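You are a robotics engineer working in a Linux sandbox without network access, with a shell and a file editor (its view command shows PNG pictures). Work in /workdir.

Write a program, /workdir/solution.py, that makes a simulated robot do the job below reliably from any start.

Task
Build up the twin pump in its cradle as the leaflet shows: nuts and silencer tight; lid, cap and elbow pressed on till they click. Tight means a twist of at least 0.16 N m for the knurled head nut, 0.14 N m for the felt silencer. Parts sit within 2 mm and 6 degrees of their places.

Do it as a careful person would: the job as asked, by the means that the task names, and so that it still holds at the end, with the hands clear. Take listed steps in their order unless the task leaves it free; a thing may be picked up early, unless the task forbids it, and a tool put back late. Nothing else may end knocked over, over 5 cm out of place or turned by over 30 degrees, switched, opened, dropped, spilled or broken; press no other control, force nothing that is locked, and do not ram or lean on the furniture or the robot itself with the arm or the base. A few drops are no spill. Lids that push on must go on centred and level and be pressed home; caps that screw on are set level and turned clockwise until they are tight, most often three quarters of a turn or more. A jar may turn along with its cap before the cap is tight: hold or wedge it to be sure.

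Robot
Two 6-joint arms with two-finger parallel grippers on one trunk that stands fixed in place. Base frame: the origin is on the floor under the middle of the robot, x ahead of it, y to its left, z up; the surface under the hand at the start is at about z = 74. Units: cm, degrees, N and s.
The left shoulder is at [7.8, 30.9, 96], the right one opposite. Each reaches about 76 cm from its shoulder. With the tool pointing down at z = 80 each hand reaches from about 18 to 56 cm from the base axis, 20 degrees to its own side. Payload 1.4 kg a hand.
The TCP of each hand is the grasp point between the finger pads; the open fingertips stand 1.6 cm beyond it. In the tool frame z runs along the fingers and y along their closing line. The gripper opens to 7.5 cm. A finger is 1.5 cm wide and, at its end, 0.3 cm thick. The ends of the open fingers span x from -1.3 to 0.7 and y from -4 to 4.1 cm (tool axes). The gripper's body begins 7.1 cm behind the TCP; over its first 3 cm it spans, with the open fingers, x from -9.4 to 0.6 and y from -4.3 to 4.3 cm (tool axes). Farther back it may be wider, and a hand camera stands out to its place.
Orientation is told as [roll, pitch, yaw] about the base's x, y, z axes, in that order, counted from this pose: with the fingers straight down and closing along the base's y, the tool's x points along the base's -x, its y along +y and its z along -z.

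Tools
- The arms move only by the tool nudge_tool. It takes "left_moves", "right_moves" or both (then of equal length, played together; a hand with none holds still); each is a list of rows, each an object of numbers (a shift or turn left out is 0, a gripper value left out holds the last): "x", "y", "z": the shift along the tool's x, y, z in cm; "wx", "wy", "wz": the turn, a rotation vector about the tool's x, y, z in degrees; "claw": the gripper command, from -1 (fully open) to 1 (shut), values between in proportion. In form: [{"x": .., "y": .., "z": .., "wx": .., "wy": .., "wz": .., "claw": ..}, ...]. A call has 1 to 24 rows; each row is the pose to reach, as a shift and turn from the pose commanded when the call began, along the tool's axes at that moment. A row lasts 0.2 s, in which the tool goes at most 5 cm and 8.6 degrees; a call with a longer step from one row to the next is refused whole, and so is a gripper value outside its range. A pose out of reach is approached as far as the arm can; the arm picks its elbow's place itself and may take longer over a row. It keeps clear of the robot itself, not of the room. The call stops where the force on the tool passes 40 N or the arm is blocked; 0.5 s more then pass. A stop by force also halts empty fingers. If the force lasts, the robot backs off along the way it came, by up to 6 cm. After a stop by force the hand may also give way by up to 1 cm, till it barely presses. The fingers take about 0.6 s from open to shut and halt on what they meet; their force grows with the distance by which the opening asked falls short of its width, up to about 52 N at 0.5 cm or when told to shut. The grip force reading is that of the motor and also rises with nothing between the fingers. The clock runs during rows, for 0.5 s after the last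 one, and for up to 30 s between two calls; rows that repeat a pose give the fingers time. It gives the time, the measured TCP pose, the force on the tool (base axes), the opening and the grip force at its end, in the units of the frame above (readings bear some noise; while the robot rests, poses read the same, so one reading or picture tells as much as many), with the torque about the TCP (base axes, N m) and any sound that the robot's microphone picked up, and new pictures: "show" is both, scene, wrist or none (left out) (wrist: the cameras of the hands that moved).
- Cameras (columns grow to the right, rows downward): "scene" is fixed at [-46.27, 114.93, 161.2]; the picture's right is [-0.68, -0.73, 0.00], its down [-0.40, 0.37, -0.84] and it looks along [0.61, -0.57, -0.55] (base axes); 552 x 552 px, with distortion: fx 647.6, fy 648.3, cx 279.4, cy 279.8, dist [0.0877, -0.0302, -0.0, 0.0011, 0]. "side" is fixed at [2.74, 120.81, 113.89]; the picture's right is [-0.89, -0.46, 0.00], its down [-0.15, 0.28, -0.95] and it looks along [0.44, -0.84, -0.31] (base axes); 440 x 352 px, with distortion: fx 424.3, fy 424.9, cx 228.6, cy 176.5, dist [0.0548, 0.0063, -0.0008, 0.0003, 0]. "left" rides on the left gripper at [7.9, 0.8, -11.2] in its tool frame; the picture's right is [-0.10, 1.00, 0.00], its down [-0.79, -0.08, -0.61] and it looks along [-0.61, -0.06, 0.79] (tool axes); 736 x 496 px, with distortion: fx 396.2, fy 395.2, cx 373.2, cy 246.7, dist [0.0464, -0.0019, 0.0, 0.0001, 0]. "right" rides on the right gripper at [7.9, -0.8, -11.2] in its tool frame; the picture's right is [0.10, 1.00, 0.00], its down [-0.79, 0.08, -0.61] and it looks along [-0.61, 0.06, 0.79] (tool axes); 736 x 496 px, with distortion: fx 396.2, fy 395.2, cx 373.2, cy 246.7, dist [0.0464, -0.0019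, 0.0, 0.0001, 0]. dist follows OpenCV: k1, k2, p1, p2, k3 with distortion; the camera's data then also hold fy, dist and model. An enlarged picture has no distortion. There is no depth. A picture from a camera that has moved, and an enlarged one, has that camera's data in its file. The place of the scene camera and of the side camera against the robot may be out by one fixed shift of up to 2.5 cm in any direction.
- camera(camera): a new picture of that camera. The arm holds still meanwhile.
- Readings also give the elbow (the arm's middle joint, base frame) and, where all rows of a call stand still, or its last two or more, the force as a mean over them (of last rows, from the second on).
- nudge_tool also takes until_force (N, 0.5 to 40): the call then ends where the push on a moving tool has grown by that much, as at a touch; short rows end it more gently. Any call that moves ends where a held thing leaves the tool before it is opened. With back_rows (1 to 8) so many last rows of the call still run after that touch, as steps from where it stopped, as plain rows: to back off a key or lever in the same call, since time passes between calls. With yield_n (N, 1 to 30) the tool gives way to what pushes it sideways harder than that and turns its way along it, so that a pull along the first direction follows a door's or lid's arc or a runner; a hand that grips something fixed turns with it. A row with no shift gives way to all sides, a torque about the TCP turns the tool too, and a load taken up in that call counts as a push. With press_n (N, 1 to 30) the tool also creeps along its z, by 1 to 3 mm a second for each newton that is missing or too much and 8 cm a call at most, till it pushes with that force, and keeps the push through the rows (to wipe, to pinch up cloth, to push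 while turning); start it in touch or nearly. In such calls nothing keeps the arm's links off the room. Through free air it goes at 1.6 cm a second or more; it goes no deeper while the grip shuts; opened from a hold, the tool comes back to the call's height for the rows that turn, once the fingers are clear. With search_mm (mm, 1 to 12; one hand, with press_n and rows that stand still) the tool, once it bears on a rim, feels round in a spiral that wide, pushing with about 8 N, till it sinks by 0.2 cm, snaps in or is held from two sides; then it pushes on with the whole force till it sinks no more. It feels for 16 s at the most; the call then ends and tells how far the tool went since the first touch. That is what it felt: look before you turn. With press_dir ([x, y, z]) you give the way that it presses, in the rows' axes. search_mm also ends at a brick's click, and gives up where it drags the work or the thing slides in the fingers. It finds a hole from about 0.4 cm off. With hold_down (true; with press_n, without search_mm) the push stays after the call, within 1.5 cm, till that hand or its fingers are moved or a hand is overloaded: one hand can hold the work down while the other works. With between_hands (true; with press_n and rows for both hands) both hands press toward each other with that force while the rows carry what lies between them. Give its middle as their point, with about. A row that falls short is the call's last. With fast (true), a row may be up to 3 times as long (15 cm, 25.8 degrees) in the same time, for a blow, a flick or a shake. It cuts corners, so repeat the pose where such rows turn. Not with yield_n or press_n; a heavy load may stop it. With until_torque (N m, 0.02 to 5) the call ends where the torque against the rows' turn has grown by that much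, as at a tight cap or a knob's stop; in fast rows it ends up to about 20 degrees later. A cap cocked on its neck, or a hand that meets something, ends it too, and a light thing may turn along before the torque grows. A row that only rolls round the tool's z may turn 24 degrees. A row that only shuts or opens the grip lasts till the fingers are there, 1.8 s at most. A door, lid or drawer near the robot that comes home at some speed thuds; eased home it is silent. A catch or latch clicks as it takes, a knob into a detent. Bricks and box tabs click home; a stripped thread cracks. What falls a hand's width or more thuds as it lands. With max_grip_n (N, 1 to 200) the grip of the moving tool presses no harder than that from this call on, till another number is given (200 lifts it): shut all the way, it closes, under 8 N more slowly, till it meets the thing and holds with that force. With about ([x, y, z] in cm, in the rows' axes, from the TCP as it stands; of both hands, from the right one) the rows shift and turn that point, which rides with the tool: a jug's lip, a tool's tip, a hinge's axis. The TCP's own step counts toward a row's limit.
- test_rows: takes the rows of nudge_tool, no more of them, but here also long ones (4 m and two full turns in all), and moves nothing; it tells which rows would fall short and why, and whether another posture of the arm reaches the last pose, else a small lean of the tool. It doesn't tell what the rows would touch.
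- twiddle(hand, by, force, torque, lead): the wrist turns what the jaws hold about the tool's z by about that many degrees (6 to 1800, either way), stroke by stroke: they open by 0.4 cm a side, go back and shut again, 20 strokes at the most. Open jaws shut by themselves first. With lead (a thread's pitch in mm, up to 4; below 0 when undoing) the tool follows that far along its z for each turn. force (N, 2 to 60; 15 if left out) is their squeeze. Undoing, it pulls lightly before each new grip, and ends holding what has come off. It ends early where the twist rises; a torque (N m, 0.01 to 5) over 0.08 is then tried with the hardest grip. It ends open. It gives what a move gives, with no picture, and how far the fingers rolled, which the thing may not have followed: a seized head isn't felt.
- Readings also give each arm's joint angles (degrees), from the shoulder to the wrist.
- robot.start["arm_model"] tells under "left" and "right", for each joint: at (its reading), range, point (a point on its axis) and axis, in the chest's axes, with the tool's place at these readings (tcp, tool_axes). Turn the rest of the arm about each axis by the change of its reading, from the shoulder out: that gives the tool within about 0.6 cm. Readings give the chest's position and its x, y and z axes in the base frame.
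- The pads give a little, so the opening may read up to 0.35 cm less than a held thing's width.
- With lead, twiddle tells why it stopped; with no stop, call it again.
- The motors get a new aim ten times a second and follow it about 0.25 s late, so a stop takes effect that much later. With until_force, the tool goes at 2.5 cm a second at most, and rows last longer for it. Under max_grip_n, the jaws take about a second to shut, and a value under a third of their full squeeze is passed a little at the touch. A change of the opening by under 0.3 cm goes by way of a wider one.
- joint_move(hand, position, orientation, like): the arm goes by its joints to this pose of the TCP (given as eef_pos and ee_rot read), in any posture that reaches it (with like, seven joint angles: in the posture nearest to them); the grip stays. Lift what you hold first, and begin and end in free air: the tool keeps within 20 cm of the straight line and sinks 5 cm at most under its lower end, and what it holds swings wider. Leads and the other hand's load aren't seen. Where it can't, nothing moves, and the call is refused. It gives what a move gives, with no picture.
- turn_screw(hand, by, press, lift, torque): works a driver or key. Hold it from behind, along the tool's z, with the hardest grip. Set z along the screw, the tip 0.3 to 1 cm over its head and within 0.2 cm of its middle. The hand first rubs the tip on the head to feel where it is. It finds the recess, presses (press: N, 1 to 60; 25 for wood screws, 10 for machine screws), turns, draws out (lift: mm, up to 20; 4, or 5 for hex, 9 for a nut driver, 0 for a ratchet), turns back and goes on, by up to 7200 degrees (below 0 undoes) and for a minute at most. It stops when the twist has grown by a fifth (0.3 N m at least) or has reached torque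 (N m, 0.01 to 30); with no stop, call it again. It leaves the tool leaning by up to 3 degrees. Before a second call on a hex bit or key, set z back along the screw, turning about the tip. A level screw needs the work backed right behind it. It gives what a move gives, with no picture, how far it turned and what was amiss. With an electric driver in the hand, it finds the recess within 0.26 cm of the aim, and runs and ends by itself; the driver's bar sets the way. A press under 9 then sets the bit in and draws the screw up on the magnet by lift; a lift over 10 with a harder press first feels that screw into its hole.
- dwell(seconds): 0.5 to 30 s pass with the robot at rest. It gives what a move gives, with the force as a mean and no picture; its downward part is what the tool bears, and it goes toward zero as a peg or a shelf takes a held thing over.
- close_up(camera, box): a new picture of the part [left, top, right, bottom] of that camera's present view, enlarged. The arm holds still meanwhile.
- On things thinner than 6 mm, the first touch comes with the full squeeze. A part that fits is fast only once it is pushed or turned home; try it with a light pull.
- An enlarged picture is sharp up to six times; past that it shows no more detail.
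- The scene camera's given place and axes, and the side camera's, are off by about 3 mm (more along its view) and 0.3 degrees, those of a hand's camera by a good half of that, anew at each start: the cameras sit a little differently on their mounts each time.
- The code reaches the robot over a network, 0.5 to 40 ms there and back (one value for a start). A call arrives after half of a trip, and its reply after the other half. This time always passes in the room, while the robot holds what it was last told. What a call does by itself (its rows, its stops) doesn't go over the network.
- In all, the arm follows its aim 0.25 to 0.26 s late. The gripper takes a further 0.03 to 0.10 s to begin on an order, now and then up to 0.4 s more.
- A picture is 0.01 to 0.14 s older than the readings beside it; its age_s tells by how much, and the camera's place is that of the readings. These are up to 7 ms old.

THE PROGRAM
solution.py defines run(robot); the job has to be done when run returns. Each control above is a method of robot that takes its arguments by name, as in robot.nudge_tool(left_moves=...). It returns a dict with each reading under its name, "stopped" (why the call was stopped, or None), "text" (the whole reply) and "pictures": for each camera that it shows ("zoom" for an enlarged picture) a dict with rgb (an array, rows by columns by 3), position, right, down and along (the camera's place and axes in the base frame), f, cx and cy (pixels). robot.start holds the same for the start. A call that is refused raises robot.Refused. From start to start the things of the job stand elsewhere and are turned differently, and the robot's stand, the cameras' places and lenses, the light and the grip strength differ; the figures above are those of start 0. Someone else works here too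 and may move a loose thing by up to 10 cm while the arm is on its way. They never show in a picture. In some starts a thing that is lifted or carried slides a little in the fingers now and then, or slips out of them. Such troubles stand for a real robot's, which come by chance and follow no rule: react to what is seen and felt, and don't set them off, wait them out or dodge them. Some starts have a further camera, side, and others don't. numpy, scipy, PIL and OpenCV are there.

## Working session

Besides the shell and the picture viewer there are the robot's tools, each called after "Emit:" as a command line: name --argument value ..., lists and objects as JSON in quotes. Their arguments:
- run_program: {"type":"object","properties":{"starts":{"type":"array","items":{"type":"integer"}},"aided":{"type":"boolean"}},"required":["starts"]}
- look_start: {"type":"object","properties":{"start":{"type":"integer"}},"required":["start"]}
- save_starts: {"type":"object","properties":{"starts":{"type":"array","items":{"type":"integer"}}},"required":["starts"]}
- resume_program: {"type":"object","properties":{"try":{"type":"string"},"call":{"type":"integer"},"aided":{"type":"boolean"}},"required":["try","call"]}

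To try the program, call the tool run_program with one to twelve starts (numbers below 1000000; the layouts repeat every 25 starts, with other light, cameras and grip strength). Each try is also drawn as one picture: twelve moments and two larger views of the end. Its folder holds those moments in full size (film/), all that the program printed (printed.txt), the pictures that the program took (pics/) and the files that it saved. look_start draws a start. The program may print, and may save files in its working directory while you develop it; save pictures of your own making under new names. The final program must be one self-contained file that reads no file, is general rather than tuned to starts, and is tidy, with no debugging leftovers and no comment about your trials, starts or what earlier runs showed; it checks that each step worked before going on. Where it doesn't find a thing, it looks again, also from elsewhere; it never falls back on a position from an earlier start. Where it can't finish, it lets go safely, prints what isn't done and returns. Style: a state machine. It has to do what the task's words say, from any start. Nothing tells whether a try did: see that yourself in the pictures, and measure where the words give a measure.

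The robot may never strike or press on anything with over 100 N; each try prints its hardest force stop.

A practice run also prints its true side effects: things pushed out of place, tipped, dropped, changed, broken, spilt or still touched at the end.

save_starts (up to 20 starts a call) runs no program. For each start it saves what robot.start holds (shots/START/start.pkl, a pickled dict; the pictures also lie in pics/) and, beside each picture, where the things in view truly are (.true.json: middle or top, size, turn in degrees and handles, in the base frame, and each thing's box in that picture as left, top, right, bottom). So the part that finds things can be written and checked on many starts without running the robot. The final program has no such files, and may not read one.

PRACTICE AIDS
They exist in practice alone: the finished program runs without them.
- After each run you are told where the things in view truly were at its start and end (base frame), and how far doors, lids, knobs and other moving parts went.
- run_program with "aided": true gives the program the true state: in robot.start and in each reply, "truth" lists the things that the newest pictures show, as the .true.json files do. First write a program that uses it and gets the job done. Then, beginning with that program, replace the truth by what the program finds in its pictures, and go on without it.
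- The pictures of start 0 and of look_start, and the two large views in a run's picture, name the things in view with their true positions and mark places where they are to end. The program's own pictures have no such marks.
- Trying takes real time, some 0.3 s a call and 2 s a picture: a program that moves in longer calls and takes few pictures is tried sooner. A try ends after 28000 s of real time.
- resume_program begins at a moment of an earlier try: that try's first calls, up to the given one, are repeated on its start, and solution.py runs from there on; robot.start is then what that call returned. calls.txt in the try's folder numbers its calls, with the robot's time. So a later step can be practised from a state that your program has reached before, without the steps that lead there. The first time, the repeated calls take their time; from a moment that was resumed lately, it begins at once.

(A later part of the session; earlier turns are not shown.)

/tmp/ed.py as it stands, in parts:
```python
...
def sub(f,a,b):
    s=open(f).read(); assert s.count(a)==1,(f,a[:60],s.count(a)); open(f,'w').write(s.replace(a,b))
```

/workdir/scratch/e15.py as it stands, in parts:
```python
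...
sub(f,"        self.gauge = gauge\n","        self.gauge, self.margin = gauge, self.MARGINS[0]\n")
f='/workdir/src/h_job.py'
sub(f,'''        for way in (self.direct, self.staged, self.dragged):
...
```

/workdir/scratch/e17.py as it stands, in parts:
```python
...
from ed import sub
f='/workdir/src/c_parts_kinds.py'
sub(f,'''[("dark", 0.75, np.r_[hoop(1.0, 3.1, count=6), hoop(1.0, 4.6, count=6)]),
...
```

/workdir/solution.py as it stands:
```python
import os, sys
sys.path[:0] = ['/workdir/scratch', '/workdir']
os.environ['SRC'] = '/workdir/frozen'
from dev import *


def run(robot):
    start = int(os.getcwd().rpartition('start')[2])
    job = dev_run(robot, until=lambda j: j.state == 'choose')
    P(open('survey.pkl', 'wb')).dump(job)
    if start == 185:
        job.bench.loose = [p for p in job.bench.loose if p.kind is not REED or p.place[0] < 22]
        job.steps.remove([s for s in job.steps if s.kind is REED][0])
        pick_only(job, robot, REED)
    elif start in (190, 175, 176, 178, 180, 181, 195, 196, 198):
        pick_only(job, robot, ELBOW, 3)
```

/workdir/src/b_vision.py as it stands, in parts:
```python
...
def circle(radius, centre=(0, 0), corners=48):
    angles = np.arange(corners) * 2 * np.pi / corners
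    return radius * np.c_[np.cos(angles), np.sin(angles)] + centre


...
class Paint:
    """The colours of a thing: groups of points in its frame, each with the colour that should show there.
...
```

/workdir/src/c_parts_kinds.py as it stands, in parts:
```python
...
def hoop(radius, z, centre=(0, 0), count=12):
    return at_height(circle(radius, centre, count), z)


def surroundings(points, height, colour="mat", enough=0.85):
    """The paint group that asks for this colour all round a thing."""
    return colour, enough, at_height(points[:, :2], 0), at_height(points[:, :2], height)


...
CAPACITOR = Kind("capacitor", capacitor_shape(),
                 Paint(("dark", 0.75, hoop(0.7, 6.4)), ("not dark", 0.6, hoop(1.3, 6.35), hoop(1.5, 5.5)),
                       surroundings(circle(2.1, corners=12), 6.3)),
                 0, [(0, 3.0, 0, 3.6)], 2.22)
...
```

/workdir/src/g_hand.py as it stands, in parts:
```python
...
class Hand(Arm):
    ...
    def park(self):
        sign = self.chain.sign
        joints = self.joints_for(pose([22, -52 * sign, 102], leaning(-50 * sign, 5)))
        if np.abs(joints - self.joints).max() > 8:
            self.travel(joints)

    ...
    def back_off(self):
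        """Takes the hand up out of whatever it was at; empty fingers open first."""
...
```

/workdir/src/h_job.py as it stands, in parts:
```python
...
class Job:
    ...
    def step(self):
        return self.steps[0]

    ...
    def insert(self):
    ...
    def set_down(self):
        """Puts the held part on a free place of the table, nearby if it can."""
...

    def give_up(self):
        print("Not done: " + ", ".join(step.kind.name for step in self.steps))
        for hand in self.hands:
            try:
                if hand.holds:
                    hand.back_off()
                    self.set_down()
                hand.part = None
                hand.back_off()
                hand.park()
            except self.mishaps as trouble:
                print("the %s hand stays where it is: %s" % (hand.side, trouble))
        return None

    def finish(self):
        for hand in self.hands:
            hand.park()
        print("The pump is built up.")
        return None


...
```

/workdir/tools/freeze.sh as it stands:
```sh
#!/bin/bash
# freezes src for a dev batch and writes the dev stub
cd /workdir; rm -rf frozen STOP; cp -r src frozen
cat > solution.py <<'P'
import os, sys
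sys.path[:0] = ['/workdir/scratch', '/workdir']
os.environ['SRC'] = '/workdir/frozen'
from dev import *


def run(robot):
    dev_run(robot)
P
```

```bash
cd /workdir && ./py - <<'E'
import sys; sys.path.insert(0,'tools')
from ed import sub
sub('src/c_parts_kinds.py','''Paint(("dark", 0.75, hoop(0.7, 6.4)), ("not dark", 0.6, hoop(1.3, 6.35), hoop(1.5, 5.5)),
                       surroundings(circle(2.1, corners=12), 6.3)),''','''Paint(("plain", 0.8, hoop(0.7, 6.4)), ("blue", 0.15, hoop(1.5, 3.3), hoop(1.5, 3.9), hoop(1.75, 3.6)),
                       ("not paper", 0.6, hoop(0.7, 6.4)), ("not dark", 0.6, hoop(1.3, 6.35), hoop(1.5, 5.5)),
                       surroundings(circle(2.1, corners=12), 6.3, enough=0.7)),''')
s=open('src/h_job.py').read()
a=s.index('    def give_up(self):'); b=s.index('    def finish(self):')
s=s[:a]+'''    def give_up(self):
        """Sets down what is held, takes the hands away and tells what is left to do."""
        for hand in sorted(self.hands, key=lambda hand: not hand.holds):
            for _ in range(4):
                with contextlib.suppress(*self.mishaps):
                    hand.part = hand.part if hand.holds else None
                    hand.back_off()
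                    if hand.part:
                        self.set_down()
                    hand.park()
                    break
            else:
                print("the %s hand stays where it is" % hand.side)
        print("Not done: " + ", ".join(step.kind.name for step in self.steps))
        return None

'''+s[b:]
open('src/h_job.py','w').write(s)
E
(./py scratch/surv.py 0 160 170 180 > /tmp/a.txt; ./py scratch/surv.py 1 153 158 160 165 170 173 175 176 177 >> /tmp/a.txt ) &  (cd /workdir; ./py scratch/surv.py 0 181 185 179 > /tmp/b.txt; ./py scratch/surv.py 1 178 179 180 181 182 183 184 185 190 >> /tmp/b.txt); wait; cat /tmp/a.txt /tmp/b.txt
```

```text
032_start160 13 done 13 lack1 [] lack2 [] extra [] min (0.77, 'elbow')
032_start170 28 done 17 lack1 [] lack2 [] extra [] min (0.8, 'elbow')
033_start180 16 done 14 lack1 [] lack2 [] extra [] min (0.76, 'nut')
032_start153 13 done None lack1 [] lack2 ['pipe'] extra [] min (0.72, 'elbow')
032_start158 28 done 23 lack1 [] lack2 [] extra [] min (0.68, 'elbow')
032_start160 13 done 13 lack1 [] lack2 [] extra [('nut', 2, 0.95), ('nut', 2, 0.86), ('nut', 2, 0.95), ('nut', 1, 0.59)] min (0.59, 'nut')
032_start165 24 done 20 lack1 [] lack2 [] extra [] min (0.79, 'elbow')
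032_start170 28 done 17 lack1 [] lack2 [] extra [('nut', 1, 0.59)] min (0.59, 'nut')
032_start173 14 done 14 lack1 [] lack2 [] extra [] min (0.74, 'sleeve')
033_start175 16 done 16 lack1 [] lack2 [] extra [] min (0.7, 'sleeve')
033_start176 16 done 16 lack1 [] lack2 [] extra [] min (0.69, 'elbow')
033_start177 16 done 16 lack1 [] lack2 [] extra [] min (0.79, 'elbow')
033_start181 28 done 22 lack1 [] lack2 [] extra [] min (0.74, 'elbow')
033_start185 13 done 13 lack1 [] lack2 [] extra [('cap', 1, 0.75)] min (0.75, 'cap')
033_start179 15 done 14 lack1 [] lack2 [] extra [] min (0.72, 'elbow')
033_start178 15 done 15 lack1 [] lack2 [] extra [] min (0.81, 'lid')
033_start179 15 done 14 lack1 [] lack2 [] extra [] min (0.74, 'elbow')
033_start180 16 done 16 lack1 [] lack2 [] extra [] min (0.77, 'elbow')
033_start181 28 done 28 lack1 [] lack2 [] extra [] min (0.75, 'elbow')
033_start182 15 done None lack1 [] lack2 ['pipe'] extra [] min (0.78, 'elbow')
033_start183 28 done None lack1 [] lack2 ['silencer'] extra [('nut', 1, 0.61)] min (0.61, 'nut')
033_start184 23 done 22 lack1 [] lack2 [] extra [] min (0.78, 'elbow')
033_start185 13 done 13 lack1 [] lack2 [] extra [('cap', 1, 0.63)] min (0.63, 'cap')
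033_start190 14 done 14 lack1 [] lack2 [] extra [] min (0.79, 'elbow')
```

```bash
cd /workdir && rm -rf runs/032_* && for d in runs/033_*; do rm -rf $d/pics $d/ov $d/ck $d/film; done; tools/freeze.sh; nohup sh -c 'sleep 5700; touch /workdir/STOP' >/dev/null 2>&1 &
cd /workdir; find . -type f | wc -l
```

```text
542
```

Emit:
run_program --starts '[186,187,188,189,191,192,193,194,195,196,197,198]' --aided true

```text
start 186: the program ran to its end; ended at 2035 s after 1628 calls; force stops 0; side effects: none; picture: runs/034_start186/film.png
truly, at the start (base frame, cm): twin cylinder sleeve middle [63.3, 41.7, 75.6], turned -175.0 degrees; pegged valve plate middle [69.5, 26.0, 74.8], turned 2.0 degrees; reed valve middle [33.0, 45.0, 74.4], turned 19.0 degrees; head gasket middle [40.9, 68.0, 75.8], turned -89.0 degrees; black intake head middle [42.6, 49.4, 75.1], turned -24.0 degrees; twin cylinder sleeve middle [56.2, -7.2, 75.6], turned -49.0 degrees; pegged valve plate middle [42.3, 4.8, 74.8], turned 129.0 degrees; reed valve middle [61.4, 28.0, 74.4], turned -42.0 degrees; head gasket middle [57.0, -16.0, 75.8], turned -90.0 degrees; silver outlet head middle [44.5, -7.7, 75.1], turned 152.0 degrees; copper link pipe middle [29.0, 26.0, 76.4], turned -90.0 degrees; twin pump capacitor middle [44.1, 76.9, 77.6], turned 69.0 degrees; knurled head nut middle [26.8, 55.6, 74.7], turned 131.0 degrees; knurled head nut middle [42.8, 58.4, 74.7], turned -152.0 degrees; knurled head nut middle [56.2, 10.3, 74.7], turned 149.0 degrees; knurled head nut middle [29.1, -2.1, 74.7], turned -115.0 degrees
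truly, at the end (base frame, cm): twin cylinder sleeve middle [42.9, 20.0, 86.6], turned -175.0 degrees; pegged valve plate middle [42.9, 20.0, 89.0], turned 90.0 degrees; reed valve middle [43.0, 32.0, 89.6], turned -90.0 degrees; head gasket middle [43.1, 32.1, 89.3], turned -90.0 degrees; black intake head middle [43.0, 32.1, 90.6], turned -90.0 degrees; twin cylinder sleeve middle [42.9, 32.0, 86.6], turned 41.0 degrees; pegged valve plate middle [43.0, 32.0, 89.0], turned 90.0 degrees; reed valve middle [43.0, 20.1, 89.6], turned -90.0 degrees; head gasket middle [43.0, 20.1, 89.3], turned -90.0 degrees; silver outlet head middle [43.0, 20.1, 90.6], turned -90.0 degrees; copper link pipe middle [43.0, 26.1, 92.9], turned -90.0 degrees; twin pump capacitor middle [48.9, 26.0, 85.7], turned 68.0 degrees; knurled head nut middle [46.3, 20.0, 92.4], turned 54.0 degrees; knurled head nut middle [39.6, 32.0, 92.4], turned -123.0 degrees; knurled head nut middle [39.5, 20.0, 92.4], turned -151.0 degrees; knurled head nut middle [46.4, 32.0, 92.4], turned -56.0 degrees
take: the lid is no longer there
The pump is built up.
fitted 20 pump [42.58 26.13 74.26]

start 187: the program ran to its end; ended at 1985 s after 1539 calls; force stops 0; side effects: none; picture: runs/034_start187/film.png
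truly, at the start (base frame, cm): twin cylinder sleeve middle [66.1, 27.6, 75.6], turned -150.0 degrees; pegged valve plate middle [38.1, 39.9, 74.8], turned -95.0 degrees; reed valve middle [32.2, 54.1, 74.4], turned 56.0 degrees; head gasket middle [40.5, 63.0, 75.8], turned -90.0 degrees; black intake head middle [67.9, 60.0, 75.1], turned -64.0 degrees; twin cylinder sleeve middle [33.5, 2.4, 75.6], turned -66.0 degrees; pegged valve plate middle [50.6, 1.9, 74.8], turned -106.0 degrees; reed valve middle [54.0, -6.7, 74.4], turned -178.0 degrees; head gasket middle [57.0, -21.0, 75.8], turned -90.0 degrees; silver outlet head middle [43.7, -15.0, 75.1], turned -50.0 degrees; copper link pipe middle [29.0, 21.0, 76.4], turned -90.0 degrees; twin pump capacitor middle [56.2, 20.4, 77.6], turned -44.0 degrees; knurled head nut middle [50.7, 41.1, 74.7], turned 125.0 degrees; knurled head nut middle [51.3, 36.8, 74.7], turned -65.0 degrees; knurled head nut middle [62.4, -11.5, 74.7], turned 178.0 degrees; knurled head nut middle [40.5, 4.5, 74.7], turned -41.0 degrees
truly, at the end (base frame, cm): twin cylinder sleeve middle [42.9, 15.0, 86.6], turned -151.0 degrees; pegged valve plate middle [43.0, 27.1, 89.0], turned -90.0 degrees; reed valve middle [43.0, 27.1, 89.6], turned 90.0 degrees; head gasket middle [43.1, 27.0, 89.3], turned -90.0 degrees; black intake head middle [43.1, 27.1, 90.6], turned -90.0 degrees; twin cylinder sleeve middle [43.1, 27.0, 86.6], turned -5.0 degrees; pegged valve plate middle [42.9, 15.0, 89.0], turned -91.0 degrees; head gasket middle [43.0, 14.9, 89.3], turned -91.0 degrees; silver outlet head middle [43.0, 15.0, 90.6], turned -91.0 degrees; copper link pipe middle [43.0, 21.1, 92.9], turned -90.0 degrees; twin pump capacitor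 middle [49.0, 21.0, 85.7], turned -60.0 degrees; knurled head nut middle [39.7, 27.0, 92.4], turned 140.0 degrees; knurled head nut middle [46.4, 15.0, 92.4], turned -121.0 degrees; knurled head nut middle [39.6, 15.0, 92.4], turned -31.0 degrees; knurled head nut middle [46.5, 27.0, 92.4], turned -31.0 degrees; felt silencer middle [43.1, 28.3, 93.8], turned -165.0 degrees
The pump is built up.
fitted 20 pump [42.94 20.95 74.27]

start 188: the program ran to its end; ended at 2075 s after 1574 calls; force stops 0; side effects: none; picture: runs/034_start188/film.png
truly, at the start (base frame, cm): twin cylinder sleeve middle [62.2, 37.2, 75.6], turned -80.0 degrees; pegged valve plate middle [49.0, 40.5, 74.8], turned 24.0 degrees; reed valve middle [32.9, 19.6, 74.4], turned 68.0 degrees; head gasket middle [40.5, 63.0, 75.8], turned -90.0 degrees; black intake head middle [63.2, 51.1, 75.1], turned -4.0 degrees; twin cylinder sleeve middle [46.5, -35.7, 75.6], turned 161.0 degrees; pegged valve plate middle [56.8, 4.5, 74.8], turned -75.0 degrees; reed valve middle [56.9, 24.3, 74.4], turned 6.0 degrees; head gasket middle [57.0, -21.0, 75.8], turned -90.0 degrees; silver outlet head middle [43.0, -6.2, 75.1], turned -179.0 degrees; copper link pipe middle [29.0, 21.0, 76.4], turned -90.0 degrees; twin pump capacitor middle [68.8, 20.3, 77.6], turned -103.0 degrees; knurled head nut middle [56.3, 34.3, 74.7], turned 154.0 degrees; knurled head nut middle [73.7, 58.7, 74.7], turned 150.0 degrees; knurled head nut middle [42.4, 2.6, 74.7], turned -173.0 degrees; knurled head nut middle [56.6, 19.0, 74.7], turned 68.0 degrees
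truly, at the end (base frame, cm): twin cylinder sleeve middle [42.9, 27.0, 86.6], turned -92.0 degrees; pegged valve plate middle [43.0, 27.0, 89.0], turned -90.0 degrees; reed valve middle [42.9, 15.0, 89.6], turned -89.0 degrees; head gasket middle [43.0, 27.1, 89.3], turned -90.0 degrees; black intake head middle [43.0, 27.1, 90.6], turned -90.0 degrees; twin cylinder sleeve middle [42.9, 15.0, 86.6], turned -77.0 degrees; pegged valve plate middle [43.0, 15.1, 89.0], turned -90.0 degrees; reed valve middle [42.9, 27.0, 89.6], turned -90.0 degrees; head gasket middle [42.9, 15.1, 89.3], turned -90.0 degrees; silver outlet head middle [43.0, 15.1, 90.6], turned -90.0 degrees; copper link pipe middle [42.9, 21.1, 92.9], turned -90.0 degrees; twin pump capacitor middle [48.9, 21.0, 85.7], turned -42.0 degrees; knurled head nut middle [39.6, 27.0, 92.4], turned 125.0 degrees; knurled head nut middle [39.5, 15.0, 92.4], turned -178.0 degrees; knurled head nut middle [46.4, 27.0, 92.4], turned -134.0 degrees; knurled head nut middle [46.3, 15.0, 92.4], turned -59.0 degrees
The pump is built up.
fitted 20 pump [42.58 21.58 74.24]

start 189: the program ran to its end; ended at 1904 s after 1484 calls; force stops 0; side effects: none; picture: runs/034_start189/film.png
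truly, at the start (base frame, cm): twin cylinder sleeve middle [20.4, 58.8, 75.6], turned 68.0 degrees; pegged valve plate middle [55.6, 44.2, 74.8], turned -109.0 degrees; reed valve middle [52.6, 22.2, 74.4], turned 143.0 degrees; head gasket middle [35.5, 68.0, 75.8], turned -90.0 degrees; black intake head middle [71.6, 48.2, 75.1], turned 11.0 degrees; twin cylinder sleeve middle [59.9, 19.9, 75.6], turned 16.0 degrees; pegged valve plate middle [41.3, 6.2, 74.8], turned -67.0 degrees; reed valve middle [31.2, 5.9, 74.4], turned -8.0 degrees; head gasket middle [52.2, -16.0, 75.8], turned -93.0 degrees; silver outlet head middle [33.7, -11.3, 75.1], turned -91.0 degrees; copper link pipe middle [24.0, 26.0, 76.4], turned -90.0 degrees; twin pump capacitor middle [40.4, 49.1, 77.6], turned 155.0 degrees; knurled head nut middle [44.8, 79.1, 74.7], turned 104.0 degrees; knurled head nut middle [39.8, 58.8, 74.7], turned 29.0 degrees; knurled head nut middle [19.3, 4.5, 74.7], turned -152.0 degrees; knurled head nut middle [19.6, -6.8, 74.7], turned -73.0 degrees
truly, at the end (base frame, cm): twin cylinder sleeve middle [38.0, 32.0, 86.6], turned 24.0 degrees; pegged valve plate middle [37.9, 20.0, 89.0], turned -90.0 degrees; reed valve middle [38.0, 32.0, 89.6], turned 89.0 degrees; head gasket middle [38.0, 32.0, 89.3], turned -91.0 degrees; black intake head middle [38.1, 32.1, 90.6], turned -91.0 degrees; twin cylinder sleeve middle [38.0, 20.0, 86.6], turned 1.0 degrees; pegged valve plate middle [38.0, 32.0, 89.0], turned -91.0 degrees; reed valve middle [37.9, 20.1, 89.6], turned 90.0 degrees; head gasket middle [37.9, 20.0, 89.3], turned -91.0 degrees; silver outlet head middle [38.0, 20.1, 90.6], turned -91.0 degrees; copper link pipe middle [38.0, 26.1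, 92.9], turned -90.0 degrees; twin pump capacitor middle [43.9, 26.0, 85.7], turned 110.0 degrees; knurled head nut middle [34.6, 32.1, 92.4], turned 150.0 degrees; knurled head nut middle [41.4, 32.0, 92.4], turned -45.0 degrees; knurled head nut middle [34.6, 20.1, 92.4], turned -2.0 degrees; knurled head nut middle [41.4, 20.0, 92.4], turned -32.0 degrees
The pump is built up.
fitted 20 pump [37.64 26.19 74.27]

start 191: the program ran to its end; ended at 1011 s after 703 calls; force stops 0; side effects: none; picture: runs/034_start191/film.png
truly, at the start (base frame, cm): twin cylinder sleeve middle [57.9, 62.8, 75.6], turned 125.0 degrees; pegged valve plate middle [65.4, 35.9, 74.8], turned 76.0 degrees; reed valve middle [30.2, 58.9, 74.4], turned 51.0 degrees; head gasket middle [35.5, 68.0, 75.8], turned -90.0 degrees; black intake head middle [72.2, 57.4, 75.1], turned 171.0 degrees; twin cylinder sleeve middle [55.7, 7.5, 75.6], turned 172.0 degrees; pegged valve plate middle [26.6, 10.3, 74.8], turned -76.0 degrees; reed valve middle [22.3, -21.3, 74.4], turned 163.0 degrees; head gasket middle [52.0, -16.0, 75.8], turned -90.0 degrees; silver outlet head middle [35.8, -9.2, 75.1], turned 21.0 degrees; copper link pipe middle [24.0, 26.0, 76.4], turned -90.0 degrees; twin pump capacitor middle [42.3, 54.8, 77.6], turned -102.0 degrees; knurled head nut middle [51.0, 62.3, 74.7], turned -76.0 degrees; knurled head nut middle [55.5, 37.4, 74.7], turned -90.0 degrees; knurled head nut middle [44.5, 3.5, 74.7], turned -14.0 degrees; knurled head nut middle [51.0, 33.5, 74.7], turned 69.0 degrees
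truly, at the end (base frame, cm): twin cylinder sleeve middle [37.9, 20.0, 86.6], turned 111.0 degrees; pegged valve plate middle [37.9, 32.0, 89.0], turned 90.0 degrees; reed valve middle [37.9, 32.1, 89.6], turned -90.0 degrees; head gasket middle [35.5, 68.0, 75.8], turned -90.0 degrees; black intake head middle [72.2, 57.4, 75.1], turned 171.0 degrees; twin cylinder sleeve middle [38.0, 32.0, 86.6], turned -172.0 degrees; pegged valve plate middle [38.0, 20.1, 89.0], turned 90.0 degrees; reed valve middle [16.1, -27.5, 74.4], turned 164.0 degrees; head gasket middle [52.0, -16.0, 75.8], turned -90.0 degrees; silver outlet head middle [35.8, -9.2, 75.1], turned 21.0 degrees; copper link pipe middle [24.0, 26.0, 76.4], turned -90.0 degrees; twin pump capacitor middle [44.0, 26.0, 85.7], turned -146.0 degrees; knurled head nut middle [51.0, 62.3, 74.7], turned -76.0 degrees; knurled head nut middle [55.5, 37.4, 74.7], turned -90.0 degrees; knurled head nut middle [44.5, 3.5, 74.7], turned -14.0 degrees; knurled head nut middle [51.0, 33.5, 74.7], turned 69.0 degrees
take: the reed valve is no longer there
choose: no reed valve can be found and taken
choose: no reed valve can be found and taken
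choose: no reed valve can be found and taken
choose: no reed valve can be found and taken
Not done: reed valve, gasket, gasket, black head, silver head, nut, nut, nut, nut, elbow, silencer, pipe
fitted 8 pump [37.37 26.2  74.29]

start 192: the program ran to its end; ended at 1954 s after 1570 calls; force stops 0; side effects: none; picture: runs/034_start192/film.png
truly, at the start (base frame, cm): twin cylinder sleeve middle [25.5, -8.5, 75.6], turned -124.0 degrees; pegged valve plate middle [43.2, -8.8, 74.8], turned -43.0 degrees; reed valve middle [52.5, 2.6, 74.4], turned 48.0 degrees; head gasket middle [40.5, 13.0, 75.8], turned -90.0 degrees; black intake head middle [50.4, 24.3, 75.1], turned 64.0 degrees; twin cylinder sleeve middle [50.3, -45.7, 75.6], turned 86.0 degrees; pegged valve plate middle [59.4, -55.3, 74.8], turned -140.0 degrees; reed valve middle [43.1, -51.6, 74.4], turned 120.0 degrees; head gasket middle [57.0, -71.0, 75.8], turned -90.0 degrees; silver outlet head middle [24.2, -63.4, 75.1], turned 162.0 degrees; copper link pipe middle [29.0, -29.0, 76.4], turned -90.0 degrees; twin pump capacitor middle [58.3, -23.7, 77.6], turned 39.0 degrees; knurled head nut middle [61.3, 17.2, 74.7], turned -61.0 degrees; knurled head nut middle [32.8, -11.1, 74.7], turned 137.0 degrees; knurled head nut middle [48.1, -57.7, 74.7], turned 170.0 degrees; knurled head nut middle [53.8, -82.9, 74.7], turned 149.0 degrees
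truly, at the end (base frame, cm): twin cylinder sleeve middle [42.9, -23.0, 86.6], turned 174.0 degrees; pegged valve plate middle [43.0, -22.9, 89.0], turned -90.0 degrees; head gasket middle [42.9, -23.0, 89.3], turned -90.0 degrees; black intake head middle [43.0, -22.9, 90.6], turned -90.0 degrees; twin cylinder sleeve middle [42.9, -35.0, 86.6], turned 98.0 degrees; pegged valve plate middle [42.9, -35.0, 89.0], turned -90.0 degrees; reed valve middle [42.9, -22.9, 89.6], turned 90.0 degrees; head gasket middle [42.9, -35.0, 89.3], turned -90.0 degrees; silver outlet head middle [42.9, -34.9, 90.6], turned -90.0 degrees; copper link pipe middle [43.0, -28.9, 92.9], turned 90.0 degrees; twin pump capacitor middle [48.9, -29.0, 85.7], turned 22.0 degrees; knurled head nut middle [46.3, -35.0, 92.4], turned -132.0 degrees; knurled head nut middle [46.4, -23.0, 92.4], turned 115.0 degrees; knurled head nut middle [39.6, -23.0, 92.4], turned -11.0 degrees; knurled head nut middle [39.5, -35.0, 92.4], turned -104.0 degrees; felt silencer middle [43.0, -21.7, 93.8], turned 34.0 degrees
take: the black head is no longer there
stage: the nut can't be set down here
stage: the nut can't be set down here
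The pump is built up.
fitted 20 pump [ 42.23 -29.11  74.23]

start 193: the program ran to its end; ended at 2931 s after 2343 calls; force stops 2, the hardest at 40 N; side effects: none; picture: runs/034_start193/film.png
truly, at the start (base frame, cm): twin cylinder sleeve middle [30.7, 52.0, 75.6], turned -107.0 degrees; pegged valve plate middle [57.9, 47.8, 74.8], turned -153.0 degrees; reed valve middle [50.7, 33.8, 74.4], turned -43.0 degrees; head gasket middle [35.5, 68.0, 75.8], turned -90.0 degrees; black intake head middle [67.6, 69.6, 75.1], turned -144.0 degrees; twin cylinder sleeve middle [62.0, 33.4, 75.6], turned -145.0 degrees; pegged valve plate middle [27.6, -20.2, 74.8], turned 112.0 degrees; reed valve middle [46.3, 12.0, 74.4], turned 136.0 degrees; head gasket middle [52.0, -16.0, 75.8], turned -90.0 degrees; silver outlet head middle [19.5, -1.1, 75.1], turned -85.0 degrees; copper link pipe middle [24.0, 26.0, 76.4], turned -90.0 degrees; twin pump capacitor middle [42.1, 43.6, 77.6], turned -162.0 degrees; knurled head nut middle [55.7, 64.0, 74.7], turned -72.0 degrees; knurled head nut middle [40.8, 48.9, 74.7], turned -76.0 degrees; knurled head nut middle [45.7, -19.3, 74.7], turned 146.0 degrees; knurled head nut middle [24.4, -7.0, 74.7], turned 100.0 degrees
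truly, at the end (base frame, cm): twin cylinder sleeve middle [38.0, 32.1, 86.6], turned -136.0 degrees; pegged valve plate middle [37.9, 20.1, 89.0], turned 90.0 degrees; reed valve middle [38.0, 20.1, 89.6], turned -91.0 degrees; head gasket middle [38.0, 32.1, 89.3], turned -90.0 degrees; black intake head middle [38.0, 32.1, 90.6], turned -91.0 degrees; twin cylinder sleeve middle [37.9, 20.1, 86.6], turned -144.0 degrees; pegged valve plate middle [38.0, 32.1, 89.0], turned -90.0 degrees; reed valve middle [38.1, 32.1, 89.6], turned -90.0 degrees; head gasket middle [37.9, 20.1, 89.3], turned 90.0 degrees; silver outlet head middle [38.0, 20.1, 90.6], turned -90.0 degrees; copper link pipe middle [38.0, 26.1, 92.9], turned -90.0 degrees; twin pump capacitor middle [43.9, 26.0, 85.7], turned -176.0 degrees; knurled head nut middle [41.4, 20.0, 92.4], turned -123.0 degrees; knurled head nut middle [41.4, 32.0, 92.4], turned -121.0 degrees; knurled head nut middle [34.6, 20.1, 92.4], turned -77.0 degrees; knurled head nut middle [34.6, 32.1, 92.4], turned -114.0 degrees
the silver head has slid in the fingers
insert: the nut doesn't go on
insert: the nut doesn't go on
stand_up: the elbow can't be set down here
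insert: the elbow doesn't go on
insert: the elbow doesn't go on
take: the elbow is no longer there
The pump is built up.
fitted 20 pump [36.72 26.33 74.23]

start 194: the program ran to its end; ended at 2181 s after 1709 calls; force stops 0; side effects: none; picture: runs/034_start194/film.png
truly, at the start (base frame, cm): twin cylinder sleeve middle [29.0, 38.4, 75.6], turned -130.0 degrees; pegged valve plate middle [65.5, 40.4, 74.8], turned -3.0 degrees; head gasket middle [40.5, 63.0, 75.8], turned -90.0 degrees; black intake head middle [60.9, 63.3, 75.1], turned 59.0 degrees; twin cylinder sleeve middle [47.3, -12.3, 75.6], turned 66.0 degrees; pegged valve plate middle [70.9, 26.1, 74.8], turned -150.0 degrees; reed valve middle [39.4, 4.5, 74.4], turned 97.0 degrees; head gasket middle [57.0, -21.0, 75.8], turned -90.0 degrees; silver outlet head middle [38.8, -19.7, 75.1], turned -5.0 degrees; copper link pipe middle [29.0, 21.0, 76.4], turned -90.0 degrees; twin pump capacitor middle [37.7, 43.0, 77.6], turned 52.0 degrees; knurled head nut middle [39.0, 36.7, 74.7], turned 97.0 degrees; knurled head nut middle [48.9, 56.4, 74.7], turned 73.0 degrees; knurled head nut middle [42.9, -1.2, 74.7], turned -15.0 degrees; knurled head nut middle [21.2, -5.7, 74.7], turned -149.0 degrees; felt silencer middle [47.7, 43.7, 76.8], turned -178.0 degrees
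truly, at the end (base frame, cm): twin cylinder sleeve middle [42.9, 27.0, 86.6], turned -145.0 degrees; pegged valve plate middle [43.0, 27.0, 89.0], turned -90.0 degrees; head gasket middle [43.0, 27.1, 89.3], turned -90.0 degrees; black intake head middle [43.0, 27.1, 90.6], turned -90.0 degrees; twin cylinder sleeve middle [42.9, 15.1, 86.6], turned 139.0 degrees; pegged valve plate middle [42.9, 15.0, 89.0], turned -90.0 degrees; reed valve middle [43.0, 27.0, 89.6], turned 90.0 degrees; head gasket middle [42.9, 15.1, 89.3], turned -90.0 degrees; silver outlet head middle [43.0, 15.1, 90.6], turned -90.0 degrees; copper link pipe middle [43.0, 21.1, 92.9], turned -90.0 degrees; twin pump capacitor middle [48.9, 21.0, 85.7], turned 68.0 degrees; knurled head nut middle [46.4, 27.0, 92.4], turned 85.0 degrees; knurled head nut middle [46.3, 15.0, 92.4], turned 21.0 degrees; knurled head nut middle [39.6, 27.1, 92.4], turned 150.0 degrees; knurled head nut middle [39.5, 15.1, 92.4], turned -60.0 degrees; felt silencer middle [43.0, 28.3, 93.8], turned -88.0 degrees
take: the silver head is not in the fingers
The pump is built up.
fitted 20 pump [42.46 21.11 74.28]

start 195: the program ran to its end; ended at 2129 s after 1674 calls; force stops 0; side effects: none; picture: runs/034_start195/film.png
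truly, at the start (base frame, cm): twin cylinder sleeve middle [59.1, 20.3, 75.6], turned -38.0 degrees; pegged valve plate middle [54.3, 39.4, 74.8], turned -5.0 degrees; reed valve middle [61.3, 46.6, 74.4], turned 47.0 degrees; head gasket middle [40.5, 63.0, 75.8], turned -90.0 degrees; black intake head middle [71.0, 26.7, 75.1], turned 88.0 degrees; twin cylinder sleeve middle [58.3, -2.8, 75.6], turned 75.0 degrees; pegged valve plate middle [42.7, -0.4, 74.8], turned 29.0 degrees; reed valve middle [40.4, 39.1, 74.4], turned -100.0 degrees; head gasket middle [56.6, -21.0, 75.8], turned -92.0 degrees; silver outlet head middle [37.7, -22.3, 75.1], turned 79.0 degrees; copper link pipe middle [29.0, 21.0, 76.4], turned -90.0 degrees; twin pump capacitor middle [22.5, 29.8, 77.6], turned 51.0 degrees; knurled head nut middle [60.7, 52.5, 74.7], turned -133.0 degrees; knurled head nut middle [38.5, 72.6, 74.7], turned -117.0 degrees; knurled head nut middle [54.7, 13.9, 74.7], turned 10.0 degrees; knurled head nut middle [51.3, 0.0, 74.7], turned 157.0 degrees
truly, at the end (base frame, cm): twin cylinder sleeve middle [42.9, 27.0, 86.6], turned 38.0 degrees; pegged valve plate middle [42.9, 15.0, 89.0], turned -90.0 degrees; reed valve middle [42.8, 15.0, 89.6], turned -90.0 degrees; head gasket middle [42.9, 27.1, 89.3], turned -90.0 degrees; black intake head middle [43.0, 27.1, 90.6], turned -90.0 degrees; twin cylinder sleeve middle [42.9, 15.1, 86.6], turned 150.0 degrees; pegged valve plate middle [43.0, 27.0, 89.0], turned 90.0 degrees; reed valve middle [42.9, 27.0, 89.6], turned -90.0 degrees; head gasket middle [42.9, 15.1, 89.3], turned 90.0 degrees; silver outlet head middle [42.9, 15.1, 90.6], turned -90.0 degrees; copper link pipe middle [43.0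, 21.1, 92.9], turned -90.0 degrees; twin pump capacitor middle [48.9, 21.1, 85.7], turned 126.0 degrees; knurled head nut middle [39.5, 15.0, 92.4], turned -103.0 degrees; knurled head nut middle [46.3, 15.0, 92.4], turned 134.0 degrees; knurled head nut middle [46.4, 27.0, 92.4], turned 47.0 degrees; knurled head nut middle [39.6, 27.0, 92.4], turned -97.0 degrees
insert: the lid doesn't go on
insert: the lid doesn't go on
The pump is built up.
fitted 20 pump [42.52 21.08 74.28]

start 196: the program ran to its end; ended at 2084 s after 1664 calls; force stops 0; side effects: none; picture: runs/034_start196/film.png
truly, at the start (base frame, cm): twin cylinder sleeve middle [62.1, 31.1, 75.6], turned -87.0 degrees; pegged valve plate middle [42.7, 40.2, 74.8], turned -165.0 degrees; reed valve middle [33.2, 46.5, 74.4], turned -80.0 degrees; head gasket middle [40.5, 63.0, 75.8], turned -90.0 degrees; black intake head middle [67.5, 57.0, 75.1], turned -121.0 degrees; twin cylinder sleeve middle [62.3, 18.1, 75.6], turned -12.0 degrees; pegged valve plate middle [45.1, 4.0, 74.8], turned -64.0 degrees; reed valve middle [24.6, -13.1, 74.4], turned 156.0 degrees; head gasket middle [57.0, -21.0, 75.8], turned -90.0 degrees; silver outlet head middle [38.2, -12.0, 75.1], turned 27.0 degrees; copper link pipe middle [29.0, 21.0, 76.4], turned -90.0 degrees; twin pump capacitor middle [41.1, 51.1, 77.6], turned 35.0 degrees; knurled head nut middle [22.6, 41.3, 74.7], turned 31.0 degrees; knurled head nut middle [59.1, 66.6, 74.7], turned -44.0 degrees; knurled head nut middle [63.5, -10.5, 74.7], turned 162.0 degrees; knurled head nut middle [55.9, 3.6, 74.7], turned -99.0 degrees
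truly, at the end (base frame, cm): twin cylinder sleeve middle [43.0, 27.0, 86.6], turned -88.0 degrees; pegged valve plate middle [43.0, 27.1, 89.0], turned -91.0 degrees; reed valve middle [43.0, 27.0, 89.6], turned -90.0 degrees; head gasket middle [43.0, 27.0, 89.3], turned -91.0 degrees; black intake head middle [43.1, 27.1, 90.6], turned -91.0 degrees; twin cylinder sleeve middle [42.9, 15.0, 86.6], turned 31.0 degrees; pegged valve plate middle [42.9, 15.0, 89.0], turned -90.0 degrees; reed valve middle [42.9, 15.0, 89.6], turned -91.0 degrees; head gasket middle [42.9, 15.1, 89.3], turned -90.0 degrees; silver outlet head middle [43.0, 15.1, 90.6], turned -91.0 degrees; copper link pipe middle [43.0, 21.1, 92.9], turned -90.0 degrees; twin pump capacitor middle [48.9, 21.0, 85.7], turned -11.0 degrees; knurled head nut middle [46.4, 27.0, 92.4], turned 98.0 degrees; knurled head nut middle [46.3, 15.0, 92.4], turned -128.0 degrees; knurled head nut middle [39.5, 15.0, 92.4], turned -49.0 degrees; knurled head nut middle [39.6, 27.0, 92.4], turned -8.0 degrees
The pump is built up.
fitted 20 pump [42.77 20.97 74.25]

start 197: the program ran to its end; ended at 1876 s after 1498 calls; force stops 0; side effects: none; picture: runs/034_start197/film.png
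truly, at the start (base frame, cm): twin cylinder sleeve middle [63.8, 49.7, 75.6], turned -168.0 degrees; pegged valve plate middle [50.5, 44.9, 74.8], turned -162.0 degrees; reed valve middle [35.7, 51.4, 74.4], turned -114.0 degrees; head gasket middle [35.5, 68.0, 75.8], turned -90.0 degrees; black intake head middle [56.2, 66.2, 75.1], turned -82.0 degrees; twin cylinder sleeve middle [58.3, 18.8, 75.6], turned 100.0 degrees; pegged valve plate middle [42.7, 4.9, 74.8], turned 72.0 degrees; reed valve middle [27.4, 3.6, 74.4], turned -21.0 degrees; head gasket middle [52.0, -16.0, 75.8], turned -90.0 degrees; silver outlet head middle [38.4, -20.0, 75.1], turned -168.0 degrees; copper link pipe middle [24.0, 26.0, 76.4], turned -90.0 degrees; twin pump capacitor middle [21.0, 52.6, 77.6], turned -70.0 degrees; knurled head nut middle [49.7, 16.7, 74.7], turned -48.0 degrees; knurled head nut middle [22.1, 71.3, 74.7], turned -97.0 degrees; knurled head nut middle [51.5, -5.6, 74.7], turned 96.0 degrees; knurled head nut middle [44.3, -4.8, 74.7], turned -113.0 degrees
truly, at the end (base frame, cm): twin cylinder sleeve middle [37.9, 20.0, 86.6], turned 179.0 degrees; pegged valve plate middle [38.0, 20.0, 89.0], turned 90.0 degrees; reed valve middle [38.0, 20.0, 89.6], turned -90.0 degrees; head gasket middle [38.0, 32.1, 89.3], turned -91.0 degrees; black intake head middle [38.1, 32.1, 90.6], turned -91.0 degrees; twin cylinder sleeve middle [38.0, 32.0, 86.6], turned -124.0 degrees; pegged valve plate middle [38.0, 32.1, 89.0], turned 89.0 degrees; reed valve middle [38.0, 32.1, 89.6], turned 88.0 degrees; head gasket middle [38.0, 20.1, 89.3], turned -91.0 degrees; silver outlet head middle [38.0, 20.1, 90.6], turned -90.0 degrees; copper link pipe middle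 [38.0, 26.1, 92.9], turned -90.0 degrees; twin pump capacitor middle [44.0, 26.0, 85.7], turned -129.0 degrees; knurled head nut middle [34.6, 32.1, 92.4], turned -32.0 degrees; knurled head nut middle [41.4, 32.0, 92.4], turned 172.0 degrees; knurled head nut middle [34.5, 20.1, 92.4], turned -172.0 degrees; knurled head nut middle [41.3, 20.0, 92.4], turned -40.0 degrees
The pump is built up.
fitted 20 pump [37.41 26.42 74.29]

start 198: the program ran to its end; ended at 2060 s after 1647 calls; force stops 0; side effects: none; picture: runs/034_start198/film.png
truly, at the start (base frame, cm): twin cylinder sleeve middle [52.2, 41.9, 75.6], turned -32.0 degrees; pegged valve plate middle [33.3, 39.5, 74.8], turned 24.0 degrees; reed valve middle [53.5, 34.6, 74.4], turned 0.0 degrees; head gasket middle [40.5, 63.0, 75.8], turned -90.0 degrees; black intake head middle [65.4, 65.9, 75.1], turned 74.0 degrees; twin cylinder sleeve middle [62.0, 38.1, 75.6], turned -122.0 degrees; pegged valve plate middle [47.6, -31.8, 74.8], turned -31.0 degrees; reed valve middle [59.6, 23.8, 74.4], turned -61.0 degrees; head gasket middle [57.0, -21.0, 75.8], turned -90.0 degrees; silver outlet head middle [50.6, 1.6, 75.1], turned -158.0 degrees; copper link pipe middle [29.0, 21.0, 76.4], turned -90.0 degrees; twin pump capacitor middle [39.0, 71.3, 77.6], turned -65.0 degrees; knurled head nut middle [64.4, 55.8, 74.7], turned 40.0 degrees; knurled head nut middle [58.2, 56.4, 74.7], turned -118.0 degrees; knurled head nut middle [45.5, -18.7, 74.7], turned -74.0 degrees; knurled head nut middle [24.1, -4.3, 74.7], turned 58.0 degrees
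truly, at the end (base frame, cm): twin cylinder sleeve middle [43.0, 27.0, 86.6], turned -17.0 degrees; pegged valve plate middle [43.1, 27.1, 89.0], turned -91.0 degrees; reed valve middle [43.1, 27.1, 89.6], turned -90.0 degrees; head gasket middle [43.1, 27.1, 89.3], turned -91.0 degrees; black intake head middle [43.1, 27.1, 90.6], turned -91.0 degrees; twin cylinder sleeve middle [43.0, 15.1, 86.6], turned -137.0 degrees; pegged valve plate middle [43.0, 15.1, 89.0], turned -91.0 degrees; reed valve middle [43.0, 15.1, 89.6], turned -91.0 degrees; head gasket middle [42.9, 15.1, 89.3], turned -91.0 degrees; silver outlet head middle [43.0, 15.1, 90.6], turned -91.0 degrees; copper link pipe middle [43.0, 21.1, 92.9], turned 90.0 degrees; twin pump capacitor middle [49.0, 21.0, 85.7], turned -141.0 degrees; knurled head nut middle [39.6, 15.1, 92.4], turned 28.0 degrees; knurled head nut middle [39.7, 27.1, 92.4], turned -61.0 degrees; knurled head nut middle [46.4, 15.0, 92.4], turned -23.0 degrees; knurled head nut middle [46.5, 27.0, 92.4], turned 124.0 degrees
The pump is built up.
fitted 20 pump [41.97 21.51 74.27]
```

```bash
cd /workdir; pkill -f 'sleep 5700'; rm -f STOP; cp -r src scratch/src_D; cat tools/st.sh; find . -type f | wc -l; grep -n -E "TROUBLE|APPROACH reed|FITTED reed" runs/034_start191/log.txt | cut -c1-170
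```

```text
#!/bin/bash
# st.sh RUN a b [regex]: log lines between calls a and b (default: states only)
awk -v a=$2 -v b=$3 '$1>=a && $1<=b' /workdir/runs/$1/log.txt | grep -E "${4:-^ *[0-9]+ +[0-9.]+ [A-Z]}" | cut -c1-${W:-140}
9402
498: 494  577.7 APPROACH reed valve left reed valve at [29.  59.1] tilt 0 cost 0.9 -> seat cpu 46
538: 530  616.2 FITTED reed valve [-0.05  6.08 14.91 -0.35 -0.04  0.51]
540: 530  616.2 APPROACH reed valve right reed valve at [ 22.2 -21.6] tilt -20 cost 2.2 -> [25.5  0.2] cpu 49
548: 537  625.4 TROUBLE take
555: 542  631.9 APPROACH reed valve right reed valve at [ 22.1 -21.3] tilt -15 cost 1.8 -> [25.5 -7.8] cpu 50
567: 551  643.0 TROUBLE choose
631: 622  816.6 TROUBLE choose
642: 631  831.9 TROUBLE choose
705: 698 1001.7 TROUBLE choose
```

```bash
cd /workdir && grep -E "TROUBLE|APPROACH (nut|elbow|silver)|FITTED (nut|elbow|silv)|SET_DOWN|STAND_UP|RETAKE|INSPECT" runs/034_start193/log.txt | cut -c1-150; grep -n -B1 -A1 -i "force.*40\|stopped" runs/034_start193/texts.txt | grep -v "torque against" | grep -i -E "^[0-9]+.#|40 N" | head -10 | cut -c1-250
```

```text
 944 1046.4 APPROACH silver head right silver head at [18.7 -0.9] tilt -15 cost 1.6 -> [27.5  2.3] cpu 112
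 960 1065.3 SET_DOWN silver head  cpu 112
 973 1078.9 APPROACH silver head left silver head at [21.5  0.2] tilt -15 cost 0.9 -> [25.5  4.3] cpu 114
1002 1115.8 APPROACH silver head left silver head at [25.4  4.6] tilt 0 cost 0.2 -> seat cpu 116
1046 1153.3 FITTED silver head [  0.    -5.93  15.26  -0.17   0.33 179.96]
1046 1153.3 APPROACH nut left nut at [39.2 49.1] tilt 0 cost 0.9 -> seat cpu 119
1173 1352.2 FITTED nut [ 3.34  5.99 17.32  0.26 -0.44 60.  ]
1173 1352.2 APPROACH nut left nut at [23.8 -6.7] tilt 0 cost 2.1 -> seat cpu 125
1286 1540.8 FITTED nut [-3.39  5.93 17.4  -0.38 -0.35 75.  ]
1286 1540.8 APPROACH nut left nut at [54.1 64.8] tilt 30 cost 2.1 -> seat cpu 133
1411 1736.2 FITTED nut [ 3.36 -6.04 17.41 -0.38  0.32 59.99]
1411 1736.2 APPROACH nut right nut at [ 45.1 -19.4] tilt 5 cost 3.1 -> [31.5 -3.7] cpu 144
1417 1750.6 APPROACH nut right nut at [ 45.1 -18.7] tilt 15 cost 2.1 -> drag [-0. -7.] dip 0.6 cpu 181
1445 1808.5 APPROACH nut left nut at [ 46.  -21.8] tilt 40 cost 5.1 -> seat cpu 184
1533 1894.3 TROUBLE insert
1602 1949.8 TROUBLE insert
1606 1954.3 SET_DOWN nut  cpu 190
1619 1969.6 APPROACH nut left nut at [37.6 10.3] tilt 0 cost 1.0 -> seat cpu 192
1729 2156.2 FITTED nut [-3.42 -6.04 17.41 -0.33  0.05 45.  ]
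1742 2183.7 APPROACH elbow left elbow~0 at [35.8 40.6] tilt -35 cost 9.6 -> [45.5 44.3] cpu 211
1746 2201.6 APPROACH elbow left elbow at [36.6 40.8] tilt -25 cost 2.0 -> [35.5 46.3] cpu 214
1748 2205.8 APPROACH elbow left elbow~0 at [36.  40.7] tilt -35 cost 9.5 -> [45.5 44.3] cpu 226
1762 2230.0 STAND_UP elbow  cpu 228
1764 2235.3 TROUBLE stand_up
1767 2238.6 STAND_UP elbow  cpu 229
1780 2251.4 APPROACH elbow left elbow at [45.7 44.2] tilt 0 cost 1.0 -> seat cpu 230
1787 2262.6 APPROACH elbow left elbow~1 at [46.  45.4] tilt 15 cost 4.9 -> seat cpu 235
1904 2368.9 TROUBLE insert
1995 2445.9 TROUBLE insert
1999 2450.2 SET_DOWN elbow  cpu 243
2013 2468.1 APPROACH elbow left elbow at [39.7  8.3] tilt 0 cost 0.8 -> seat cpu 246
2022 2488.4 APPROACH elbow left elbow~0 at [41.7  8.5] tilt -5 cost 8.8 -> [41.5  8.3] cpu 262
2028 2509.5 TROUBLE take
2033 2515.7 APPROACH elbow left elbow~0 at [41.7  8.5] tilt 5 cost 8.8 -> [41.5  8.3] cpu 271
2037 2525.6 APPROACH elbow left elbow~0 at [50.5  7.6] tilt 10 cost 9.1 -> [41.5  6.3] cpu 279
2065 2563.9 APPROACH elbow right elbow~0 at [41.2  6.3] tilt 51 cost 8.4 -> [29.5 -5.7] cpu 292
2083 2597.9 STAND_UP elbow  cpu 294
2101 2619.0 APPROACH elbow left elbow at [30.1 -5.5] tilt 0 cost 0.7 -> seat cpu 296
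2108 2636.3 APPROACH elbow right elbow~3 at [29.9 -6.5] tilt 0 cost 1.2 -> [31.5 -3.7] cpu 303
2137 2680.1 APPROACH elbow left elbow~3 at [31.3 -3.8] tilt 40 cost 0.8 -> seat cpu 307
2175 2724.7 FITTED elbow [ 0.04 -7.15 16.78 -0.37 -1.05 -0.02]
13228-stops so far: 1, the hardest at 40 N
13229:stopped in row 1 (left hand): the force on the tool passed its limit at 40 N (the readings are from after the stop); the commanded pose is now the measured one
13230-#794 nudge_tool {'left_moves': 1}
19812-stops so far: 1, the hardest at 40 N
19814-#1165 nudge_tool {'left_moves': 2, 'fast': False}
22016-stops so far: 1, the hardest at 40 N
22018-#1279 nudge_tool {'left_moves': 2, 'fast': False}
24484-stops so far: 1, the hardest at 40 N
24486-#1405 nudge_tool {'left_moves': 2, 'fast': False}
25332-stops so far: 2, the hardest at 40 N
```

```bash
cd /workdir && for s in 187 188 189 196 197 198; do rm -rf runs/034_start$s/{pics,ov}; done; W=170 tools/st.sh 034_start191 530 640 . | grep -v "fit pump" | head -70
```

```text
 530  616.2    fit reed valve 0.99 113 [-0.05  0.08  0.01 -0.35 -0.04  0.51]
 530  616.2    seated True [-0.05  6.08 14.91] 0.35
 530  616.2 FITTED reed valve [-0.05  6.08 14.91 -0.35 -0.04  0.51]
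 530  616.2 CHOOSE reed valve  cpu 48
 530  616.2 APPROACH reed valve right reed valve at [ 22.2 -21.6] tilt -20 cost 2.2 -> [25.5  0.2] cpu 49
 532  620.5    grip 4.91 -> 4.89 0.00
 534  623.3    scan 13 sure 12 [('pipe', [24.0, 20.0])]
 535  623.3    fit reed valve 0.94 138 [-0.02  0.02  0.03  0.7  -0.04  0.01]
 535  623.3 TAKE reed valve  cpu 49
 537  625.4    fit reed valve 0.05 135 [-0.48  0.48  0.02  0.29  0.23  0.43]
 537  625.4    see False [ 22.1  -21.25  74.  ] -106.32 tips [ 21.87 -21.37  75.77]
 537  625.4 TROUBLE take
 537  625.4 RECOVER reed valve  cpu 49
 538  626.5    bear [0. 0. 0.] [ 21.96  52.07 100.5 ] [-1.1 -0.8 -1.8] 2
 539  627.6    grip 5.41 -> 5.41 0.00
 540  628.6    bear [0. 0. 0.] [ 21.89 -21.38  75.79] [-2.  -0.5  0.2] 0
 541  629.7    grip 6.09 -> 6.12 0.00
 542  631.9 CHOOSE reed valve  cpu 49
 542  631.9 APPROACH reed valve right reed valve at [ 22.1 -21.3] tilt -15 cost 1.8 -> [25.5 -7.8] cpu 50
 543  634.0    grip 4.91 -> 4.92 0.10
 545  635.0    scan 13 sure 12 [('pipe', [24.0, 20.0])]
 546  635.0    fit reed valve 0.03 135 [ 0.03 -0.03 -0.01  0.02  0.02 -0.1 ]
 546  635.0    see False [ 22.1  -21.25  74.  ] -106.32 tips [ 22.69 -21.45  82.75]
 547  637.2    grip 7.50 -> 7.53 0.00
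 549  640.6    scan 12 sure 11 [('pipe', [24.0, 20.0])]
 551  643.0    scan 13 sure 11 [('pipe', [24.0, 20.0]), ('reed valve', [16.0, -28.0])]
 551  643.0 CHOOSE reed valve  cpu 53
 551  643.0 TROUBLE choose
 551  643.0 RECOVER reed valve  cpu 79
 552  670.8    bear [0. 0. 0.] [ 22.    52.1  100.57] [-1.1  0.1 -1. ] 2
 553  672.0    grip 6.61 -> 6.56 0.00
 554  672.9    bear [0. 0. 0.] [ 40.42 -28.06  96.84] [ 1.5 -0.2  0.3] 0
 555  673.9    grip 7.50 -> 7.53 0.10
 555  673.9 CHOOSE reed valve  cpu 79
 557  677.1    scan 11 sure 11 []
 559  682.3    scan 11 sure 11 []
 561  686.5    grip 7.50 -> 7.48 0.00
 563  688.0    scan 11 sure 11 []
 565  691.1    scan 11 sure 11 []
 567  695.0    scan 11 sure 11 []
 570  701.7    scan 11 sure 11 []
 572  705.0    scan 11 sure 11 []
 575  713.3    scan 11 sure 11 []
 578  721.0    scan 11 sure 11 []
 580  724.6    scan 11 sure 11 []
 582  729.0    scan 11 sure 11 []
 584  734.9    scan 11 sure 11 []
 587  742.0    scan 11 sure 11 []
 590  749.8    scan 11 sure 11 []
 593  758.5    scan 11 sure 11 []
 595  763.7    scan 11 sure 11 []
 598  770.9    scan 11 sure 11 []
 600  773.8    scan 11 sure 11 []
 602  777.2    scan 11 sure 11 []
 604  780.5    scan 11 sure 11 []
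 607  787.3    scan 11 sure 11 []
 609  791.3    scan 11 sure 11 []
 611  796.9    scan 11 sure 11 []
 613  801.4    scan 11 sure 11 []
 615  803.4    scan 11 sure 11 []
 617  806.6    scan 11 sure 11 []
 620  813.6    scan 11 sure 11 []
 622  816.6    scan 11 sure 11 []
 622  816.6 TROUBLE choose
 622  816.6 RECOVER reed valve  cpu 92
 623  818.1    bear [0. 0. 0.] [48.59 20.72 98.18] [-9.   2.9 -4.9] 2
 624  819.0    grip 7.50 -> 7.48 0.10
 625  820.0    bear [0. 0. 0.] [ 21.87 -52.14 100.54] [-2.   2.8 -2.4] 0
 626  820.9    grip 7.50 -> 7.53 0.10
 626  820.9 CHOOSE reed valve  cpu 92
```

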